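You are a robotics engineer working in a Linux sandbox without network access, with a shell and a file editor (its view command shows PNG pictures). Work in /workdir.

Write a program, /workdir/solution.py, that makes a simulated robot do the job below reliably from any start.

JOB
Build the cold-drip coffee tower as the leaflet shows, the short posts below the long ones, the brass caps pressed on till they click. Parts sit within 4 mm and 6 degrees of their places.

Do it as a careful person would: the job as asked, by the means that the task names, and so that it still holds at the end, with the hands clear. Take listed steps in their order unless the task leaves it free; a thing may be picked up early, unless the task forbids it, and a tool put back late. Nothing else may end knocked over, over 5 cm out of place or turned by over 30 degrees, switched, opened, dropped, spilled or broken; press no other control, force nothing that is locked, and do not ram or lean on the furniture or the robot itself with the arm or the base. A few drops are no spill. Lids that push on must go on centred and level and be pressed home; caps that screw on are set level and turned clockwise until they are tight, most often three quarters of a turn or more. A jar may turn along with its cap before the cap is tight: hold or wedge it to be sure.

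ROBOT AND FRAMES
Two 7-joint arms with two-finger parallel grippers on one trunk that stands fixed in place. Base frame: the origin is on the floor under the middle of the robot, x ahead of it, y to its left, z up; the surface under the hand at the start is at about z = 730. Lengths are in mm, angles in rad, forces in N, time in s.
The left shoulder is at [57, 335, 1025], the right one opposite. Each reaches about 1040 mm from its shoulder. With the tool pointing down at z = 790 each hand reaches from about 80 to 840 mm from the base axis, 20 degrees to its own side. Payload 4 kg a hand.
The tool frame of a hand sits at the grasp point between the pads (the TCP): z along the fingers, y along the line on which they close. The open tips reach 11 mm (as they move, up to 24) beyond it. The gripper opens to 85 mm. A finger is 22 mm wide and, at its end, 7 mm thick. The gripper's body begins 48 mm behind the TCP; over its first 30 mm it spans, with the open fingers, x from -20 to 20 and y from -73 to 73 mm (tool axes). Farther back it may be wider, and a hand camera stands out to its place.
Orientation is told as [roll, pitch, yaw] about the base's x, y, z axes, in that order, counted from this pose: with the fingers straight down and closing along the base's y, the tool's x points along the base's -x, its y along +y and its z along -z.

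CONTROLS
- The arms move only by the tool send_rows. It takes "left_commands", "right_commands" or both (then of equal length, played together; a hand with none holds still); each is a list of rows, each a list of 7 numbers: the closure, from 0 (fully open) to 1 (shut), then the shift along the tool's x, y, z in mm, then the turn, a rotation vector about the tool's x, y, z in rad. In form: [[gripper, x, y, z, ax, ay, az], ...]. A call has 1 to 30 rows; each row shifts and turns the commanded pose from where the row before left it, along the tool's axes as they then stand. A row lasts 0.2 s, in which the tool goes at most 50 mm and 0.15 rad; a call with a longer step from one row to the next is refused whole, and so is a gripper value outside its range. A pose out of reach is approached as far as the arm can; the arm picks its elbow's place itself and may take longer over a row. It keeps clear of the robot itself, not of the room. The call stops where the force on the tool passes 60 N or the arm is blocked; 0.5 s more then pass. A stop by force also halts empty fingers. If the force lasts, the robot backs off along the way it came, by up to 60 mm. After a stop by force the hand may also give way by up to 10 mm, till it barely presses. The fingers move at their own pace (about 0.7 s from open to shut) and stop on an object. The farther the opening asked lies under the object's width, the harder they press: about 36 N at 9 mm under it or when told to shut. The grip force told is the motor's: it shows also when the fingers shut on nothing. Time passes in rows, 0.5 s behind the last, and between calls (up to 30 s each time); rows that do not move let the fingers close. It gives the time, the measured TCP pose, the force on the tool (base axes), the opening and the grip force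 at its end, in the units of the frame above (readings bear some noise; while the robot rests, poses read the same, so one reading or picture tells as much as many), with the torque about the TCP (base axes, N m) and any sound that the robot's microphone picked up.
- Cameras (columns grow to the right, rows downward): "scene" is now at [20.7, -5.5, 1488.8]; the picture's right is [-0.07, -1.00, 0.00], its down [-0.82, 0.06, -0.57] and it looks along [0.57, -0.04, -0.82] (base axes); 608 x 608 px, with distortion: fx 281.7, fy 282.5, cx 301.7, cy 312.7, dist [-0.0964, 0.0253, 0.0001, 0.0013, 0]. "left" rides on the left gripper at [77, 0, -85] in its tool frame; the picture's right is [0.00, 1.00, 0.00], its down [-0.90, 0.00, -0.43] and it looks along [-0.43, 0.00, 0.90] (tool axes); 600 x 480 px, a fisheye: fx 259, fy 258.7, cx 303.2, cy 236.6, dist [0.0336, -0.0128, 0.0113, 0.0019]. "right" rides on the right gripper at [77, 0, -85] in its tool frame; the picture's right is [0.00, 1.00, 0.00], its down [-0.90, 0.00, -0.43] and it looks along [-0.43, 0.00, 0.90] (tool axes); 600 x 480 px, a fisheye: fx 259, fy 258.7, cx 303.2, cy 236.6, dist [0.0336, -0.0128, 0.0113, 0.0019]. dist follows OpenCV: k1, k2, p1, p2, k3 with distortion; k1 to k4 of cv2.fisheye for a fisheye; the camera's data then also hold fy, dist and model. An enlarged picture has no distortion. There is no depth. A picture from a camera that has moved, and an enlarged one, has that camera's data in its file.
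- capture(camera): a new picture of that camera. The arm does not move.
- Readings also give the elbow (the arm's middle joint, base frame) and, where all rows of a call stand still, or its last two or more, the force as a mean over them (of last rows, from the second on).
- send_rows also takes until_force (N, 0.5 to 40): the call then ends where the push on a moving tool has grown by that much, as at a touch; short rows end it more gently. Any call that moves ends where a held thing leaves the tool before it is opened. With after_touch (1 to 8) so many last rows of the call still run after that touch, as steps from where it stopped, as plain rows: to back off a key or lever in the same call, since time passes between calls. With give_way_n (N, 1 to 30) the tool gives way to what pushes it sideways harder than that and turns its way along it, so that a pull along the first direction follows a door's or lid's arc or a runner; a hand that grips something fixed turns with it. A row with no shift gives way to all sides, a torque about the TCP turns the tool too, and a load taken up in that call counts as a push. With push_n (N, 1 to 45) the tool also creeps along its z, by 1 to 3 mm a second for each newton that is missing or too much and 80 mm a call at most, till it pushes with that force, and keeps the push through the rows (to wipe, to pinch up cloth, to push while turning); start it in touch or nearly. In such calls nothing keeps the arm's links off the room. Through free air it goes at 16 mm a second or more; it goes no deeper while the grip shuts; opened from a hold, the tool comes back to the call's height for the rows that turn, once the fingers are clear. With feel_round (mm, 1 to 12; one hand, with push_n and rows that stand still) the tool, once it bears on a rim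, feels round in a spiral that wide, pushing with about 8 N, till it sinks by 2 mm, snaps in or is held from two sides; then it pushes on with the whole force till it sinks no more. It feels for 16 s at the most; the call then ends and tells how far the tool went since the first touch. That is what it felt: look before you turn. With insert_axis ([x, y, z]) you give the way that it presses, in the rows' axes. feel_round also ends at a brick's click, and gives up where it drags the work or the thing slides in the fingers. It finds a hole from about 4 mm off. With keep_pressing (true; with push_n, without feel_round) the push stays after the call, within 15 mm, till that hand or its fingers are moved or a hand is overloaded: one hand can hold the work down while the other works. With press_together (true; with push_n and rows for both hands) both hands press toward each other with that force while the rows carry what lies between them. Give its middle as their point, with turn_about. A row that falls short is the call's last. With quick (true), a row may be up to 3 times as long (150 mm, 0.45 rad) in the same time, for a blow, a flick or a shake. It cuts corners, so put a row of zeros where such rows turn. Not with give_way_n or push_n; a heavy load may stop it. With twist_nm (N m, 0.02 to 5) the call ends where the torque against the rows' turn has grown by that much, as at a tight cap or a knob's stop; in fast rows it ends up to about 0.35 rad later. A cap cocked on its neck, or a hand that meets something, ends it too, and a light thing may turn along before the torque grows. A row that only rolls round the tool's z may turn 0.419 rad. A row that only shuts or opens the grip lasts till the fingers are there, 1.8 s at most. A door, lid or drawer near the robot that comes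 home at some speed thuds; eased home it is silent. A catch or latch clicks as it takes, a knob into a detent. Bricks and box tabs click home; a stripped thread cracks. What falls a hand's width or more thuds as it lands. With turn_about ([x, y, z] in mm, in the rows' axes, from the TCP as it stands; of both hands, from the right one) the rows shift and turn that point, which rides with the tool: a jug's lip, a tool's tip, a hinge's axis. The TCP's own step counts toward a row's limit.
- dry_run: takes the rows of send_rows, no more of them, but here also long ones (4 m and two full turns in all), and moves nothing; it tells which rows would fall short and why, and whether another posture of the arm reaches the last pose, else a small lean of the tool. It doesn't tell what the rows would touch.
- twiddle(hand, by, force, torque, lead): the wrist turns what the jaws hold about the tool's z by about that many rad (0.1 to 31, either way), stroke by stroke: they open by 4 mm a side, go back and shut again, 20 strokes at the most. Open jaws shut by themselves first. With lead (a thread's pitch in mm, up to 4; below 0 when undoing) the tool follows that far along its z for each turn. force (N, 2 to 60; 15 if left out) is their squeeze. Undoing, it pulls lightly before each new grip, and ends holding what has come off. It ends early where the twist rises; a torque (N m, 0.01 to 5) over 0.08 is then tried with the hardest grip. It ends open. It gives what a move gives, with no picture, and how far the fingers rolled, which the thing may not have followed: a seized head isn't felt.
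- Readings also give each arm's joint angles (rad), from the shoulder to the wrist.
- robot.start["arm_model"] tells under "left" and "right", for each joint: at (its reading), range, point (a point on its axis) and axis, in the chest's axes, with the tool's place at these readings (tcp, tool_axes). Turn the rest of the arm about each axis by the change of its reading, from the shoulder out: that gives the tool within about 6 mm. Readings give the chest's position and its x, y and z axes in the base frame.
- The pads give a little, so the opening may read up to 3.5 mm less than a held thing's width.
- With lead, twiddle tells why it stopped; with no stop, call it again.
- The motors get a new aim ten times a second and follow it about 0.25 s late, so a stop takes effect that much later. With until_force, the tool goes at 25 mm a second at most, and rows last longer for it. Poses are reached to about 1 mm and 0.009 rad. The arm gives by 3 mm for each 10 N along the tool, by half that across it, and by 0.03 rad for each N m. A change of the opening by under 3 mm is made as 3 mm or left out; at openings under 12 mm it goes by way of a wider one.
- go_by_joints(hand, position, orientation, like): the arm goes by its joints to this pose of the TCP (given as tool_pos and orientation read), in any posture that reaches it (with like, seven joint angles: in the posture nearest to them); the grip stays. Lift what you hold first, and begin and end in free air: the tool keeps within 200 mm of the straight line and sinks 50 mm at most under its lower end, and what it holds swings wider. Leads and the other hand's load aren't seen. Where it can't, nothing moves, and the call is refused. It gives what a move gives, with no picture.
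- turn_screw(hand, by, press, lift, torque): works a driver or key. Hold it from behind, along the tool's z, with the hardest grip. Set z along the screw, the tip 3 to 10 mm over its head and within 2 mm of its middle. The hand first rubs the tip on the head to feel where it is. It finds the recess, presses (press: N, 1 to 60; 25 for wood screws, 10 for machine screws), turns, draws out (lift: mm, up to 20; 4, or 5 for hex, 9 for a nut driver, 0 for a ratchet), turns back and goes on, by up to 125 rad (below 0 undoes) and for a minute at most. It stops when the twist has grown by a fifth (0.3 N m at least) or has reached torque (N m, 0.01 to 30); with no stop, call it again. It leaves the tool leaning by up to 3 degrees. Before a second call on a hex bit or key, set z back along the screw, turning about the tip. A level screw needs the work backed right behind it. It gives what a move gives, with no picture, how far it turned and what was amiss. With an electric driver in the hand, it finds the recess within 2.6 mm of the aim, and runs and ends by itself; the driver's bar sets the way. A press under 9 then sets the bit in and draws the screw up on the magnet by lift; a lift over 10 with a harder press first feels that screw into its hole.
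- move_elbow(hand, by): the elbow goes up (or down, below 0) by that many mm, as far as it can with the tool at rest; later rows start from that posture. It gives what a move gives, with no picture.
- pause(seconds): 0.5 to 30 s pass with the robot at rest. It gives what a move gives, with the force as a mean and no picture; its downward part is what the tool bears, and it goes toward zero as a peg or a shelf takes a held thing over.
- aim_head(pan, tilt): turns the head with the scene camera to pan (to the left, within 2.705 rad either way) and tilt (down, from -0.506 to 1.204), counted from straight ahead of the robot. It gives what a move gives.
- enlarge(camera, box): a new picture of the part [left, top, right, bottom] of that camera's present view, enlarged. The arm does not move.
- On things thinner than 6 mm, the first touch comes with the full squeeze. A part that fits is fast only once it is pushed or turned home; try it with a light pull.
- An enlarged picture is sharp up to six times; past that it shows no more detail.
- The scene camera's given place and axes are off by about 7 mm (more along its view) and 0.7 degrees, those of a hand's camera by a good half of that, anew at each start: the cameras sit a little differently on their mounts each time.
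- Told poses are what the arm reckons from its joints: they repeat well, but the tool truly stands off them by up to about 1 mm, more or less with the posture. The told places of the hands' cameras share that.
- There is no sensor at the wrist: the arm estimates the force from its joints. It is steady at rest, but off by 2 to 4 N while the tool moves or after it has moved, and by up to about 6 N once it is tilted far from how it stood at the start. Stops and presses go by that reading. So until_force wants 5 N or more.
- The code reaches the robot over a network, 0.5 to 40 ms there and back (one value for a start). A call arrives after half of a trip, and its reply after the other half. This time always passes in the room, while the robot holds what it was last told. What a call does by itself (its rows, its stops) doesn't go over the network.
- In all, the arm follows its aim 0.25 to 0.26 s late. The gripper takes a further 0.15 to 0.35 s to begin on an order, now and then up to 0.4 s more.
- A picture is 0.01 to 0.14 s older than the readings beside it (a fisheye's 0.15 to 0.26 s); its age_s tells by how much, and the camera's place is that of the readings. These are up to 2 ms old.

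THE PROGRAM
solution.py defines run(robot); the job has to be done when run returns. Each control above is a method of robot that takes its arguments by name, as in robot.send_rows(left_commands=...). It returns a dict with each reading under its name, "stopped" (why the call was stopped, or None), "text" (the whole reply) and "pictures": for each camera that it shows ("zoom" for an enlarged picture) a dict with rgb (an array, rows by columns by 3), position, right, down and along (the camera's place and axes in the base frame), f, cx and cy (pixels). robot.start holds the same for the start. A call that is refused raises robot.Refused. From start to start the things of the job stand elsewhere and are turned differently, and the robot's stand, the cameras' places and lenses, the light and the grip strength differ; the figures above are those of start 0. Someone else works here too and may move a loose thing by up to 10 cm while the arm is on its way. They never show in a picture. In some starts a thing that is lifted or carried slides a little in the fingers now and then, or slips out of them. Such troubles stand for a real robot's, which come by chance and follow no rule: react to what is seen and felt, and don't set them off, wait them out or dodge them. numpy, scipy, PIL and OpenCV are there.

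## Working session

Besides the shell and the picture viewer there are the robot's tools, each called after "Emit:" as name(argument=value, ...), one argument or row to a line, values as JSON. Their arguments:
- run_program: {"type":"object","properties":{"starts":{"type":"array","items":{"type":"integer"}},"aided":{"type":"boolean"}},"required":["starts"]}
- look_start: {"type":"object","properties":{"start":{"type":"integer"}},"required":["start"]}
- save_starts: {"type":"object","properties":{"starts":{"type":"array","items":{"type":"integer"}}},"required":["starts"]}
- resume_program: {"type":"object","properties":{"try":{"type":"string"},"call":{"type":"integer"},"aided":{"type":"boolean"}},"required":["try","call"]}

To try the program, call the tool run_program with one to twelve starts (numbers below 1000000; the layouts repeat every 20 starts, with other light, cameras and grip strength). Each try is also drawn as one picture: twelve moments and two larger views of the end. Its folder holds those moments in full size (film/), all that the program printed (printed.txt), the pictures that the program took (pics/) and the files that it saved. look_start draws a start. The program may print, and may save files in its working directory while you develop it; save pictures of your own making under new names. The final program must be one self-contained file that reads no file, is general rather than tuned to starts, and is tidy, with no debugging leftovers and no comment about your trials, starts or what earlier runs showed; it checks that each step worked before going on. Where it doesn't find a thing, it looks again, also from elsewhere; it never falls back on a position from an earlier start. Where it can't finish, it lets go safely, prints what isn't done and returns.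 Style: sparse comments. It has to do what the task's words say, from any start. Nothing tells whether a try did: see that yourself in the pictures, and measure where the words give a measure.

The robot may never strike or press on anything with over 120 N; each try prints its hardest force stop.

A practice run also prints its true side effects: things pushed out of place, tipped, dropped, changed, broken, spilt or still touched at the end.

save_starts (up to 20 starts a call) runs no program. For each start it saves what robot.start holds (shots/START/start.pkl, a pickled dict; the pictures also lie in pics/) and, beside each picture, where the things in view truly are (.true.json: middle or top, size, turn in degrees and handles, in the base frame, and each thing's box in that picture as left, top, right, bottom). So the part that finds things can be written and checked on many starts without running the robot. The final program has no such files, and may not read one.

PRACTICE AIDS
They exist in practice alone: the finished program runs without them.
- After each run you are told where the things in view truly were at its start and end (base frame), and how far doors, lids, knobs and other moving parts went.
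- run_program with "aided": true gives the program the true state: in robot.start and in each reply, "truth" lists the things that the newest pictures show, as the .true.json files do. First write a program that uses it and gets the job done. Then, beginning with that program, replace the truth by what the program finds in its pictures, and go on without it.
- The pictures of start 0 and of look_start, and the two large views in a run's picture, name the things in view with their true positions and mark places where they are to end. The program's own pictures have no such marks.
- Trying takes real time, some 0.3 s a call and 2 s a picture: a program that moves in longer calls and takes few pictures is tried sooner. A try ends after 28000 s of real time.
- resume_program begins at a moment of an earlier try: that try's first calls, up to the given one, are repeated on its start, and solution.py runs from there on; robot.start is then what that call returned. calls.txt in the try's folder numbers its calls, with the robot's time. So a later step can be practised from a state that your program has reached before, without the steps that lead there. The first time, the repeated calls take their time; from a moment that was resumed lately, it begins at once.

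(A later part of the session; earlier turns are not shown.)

View /workdir/my/a.png

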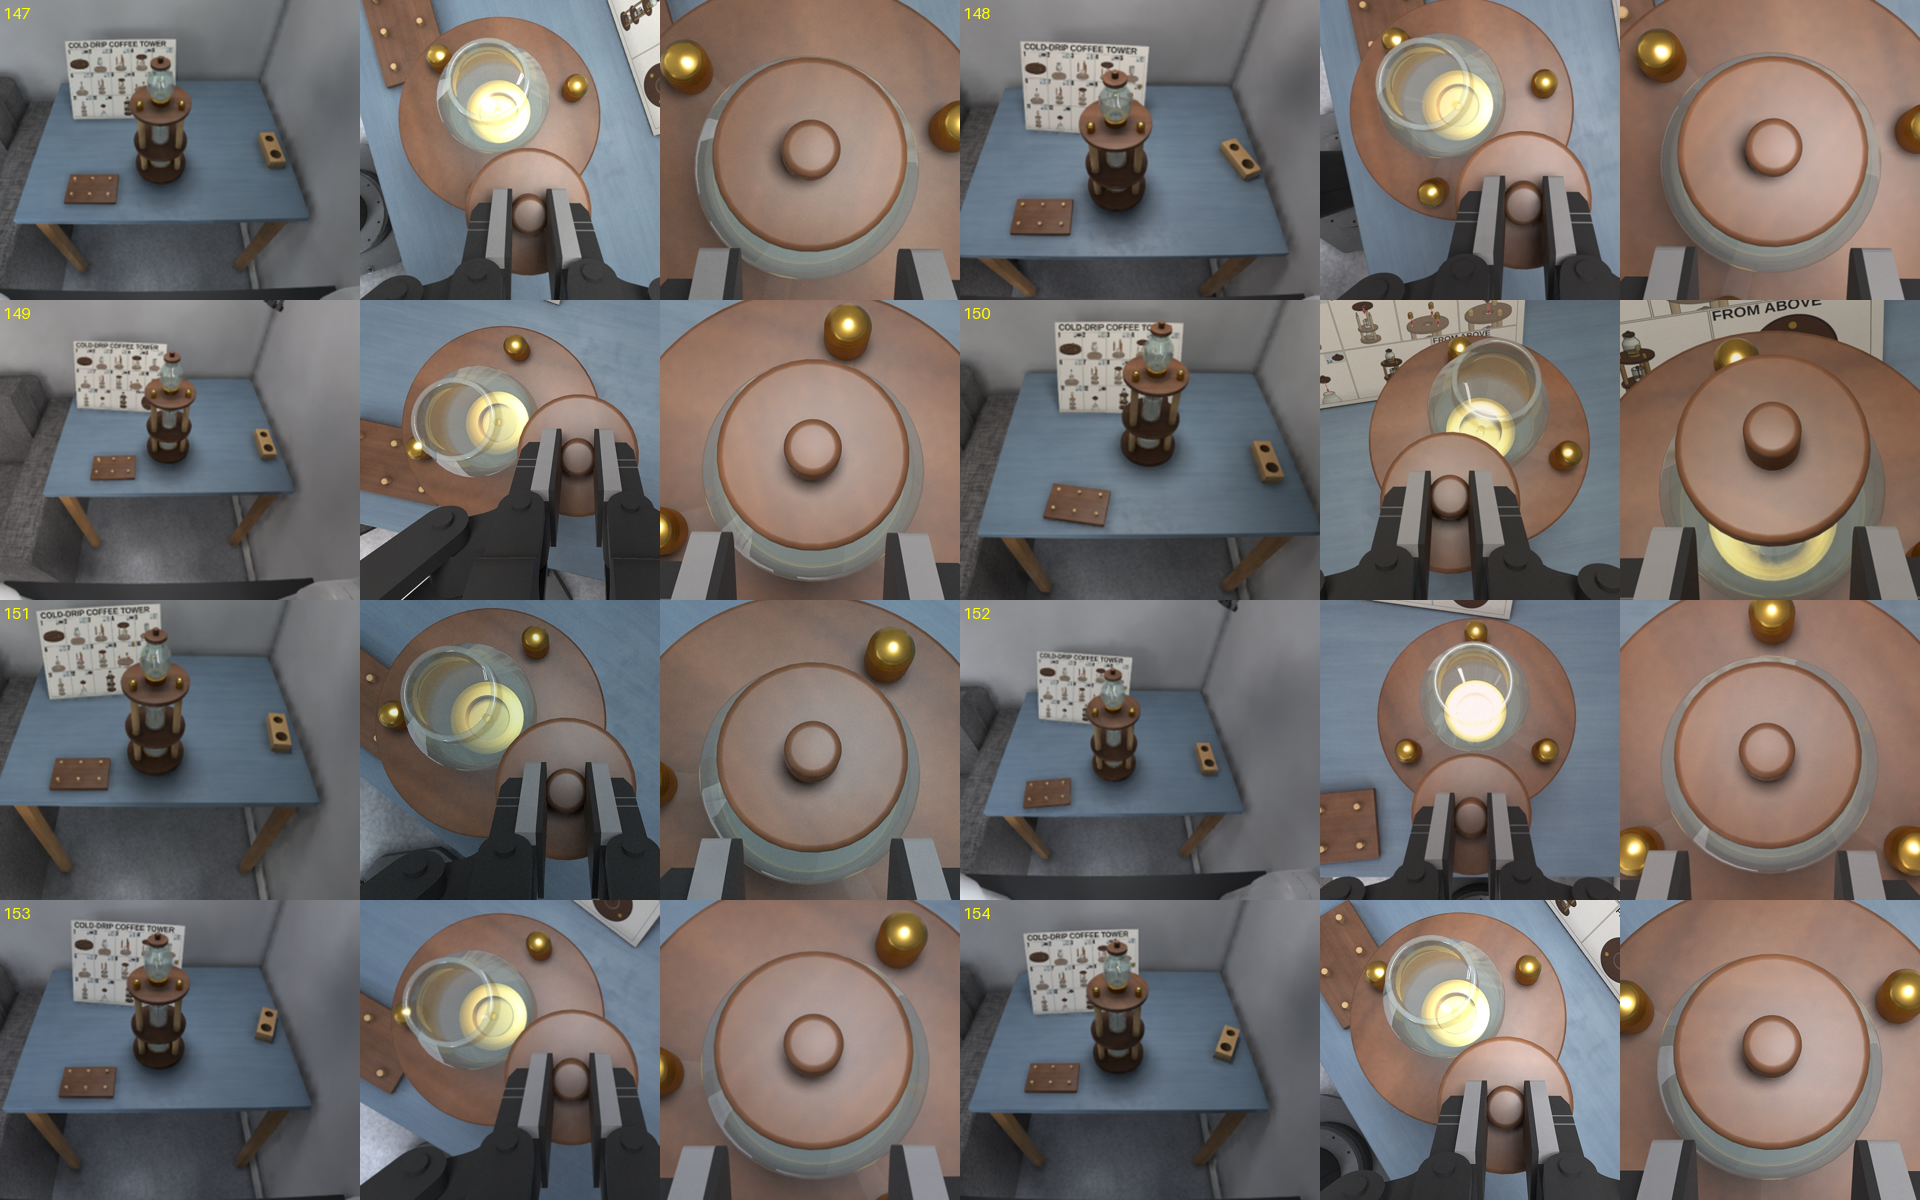

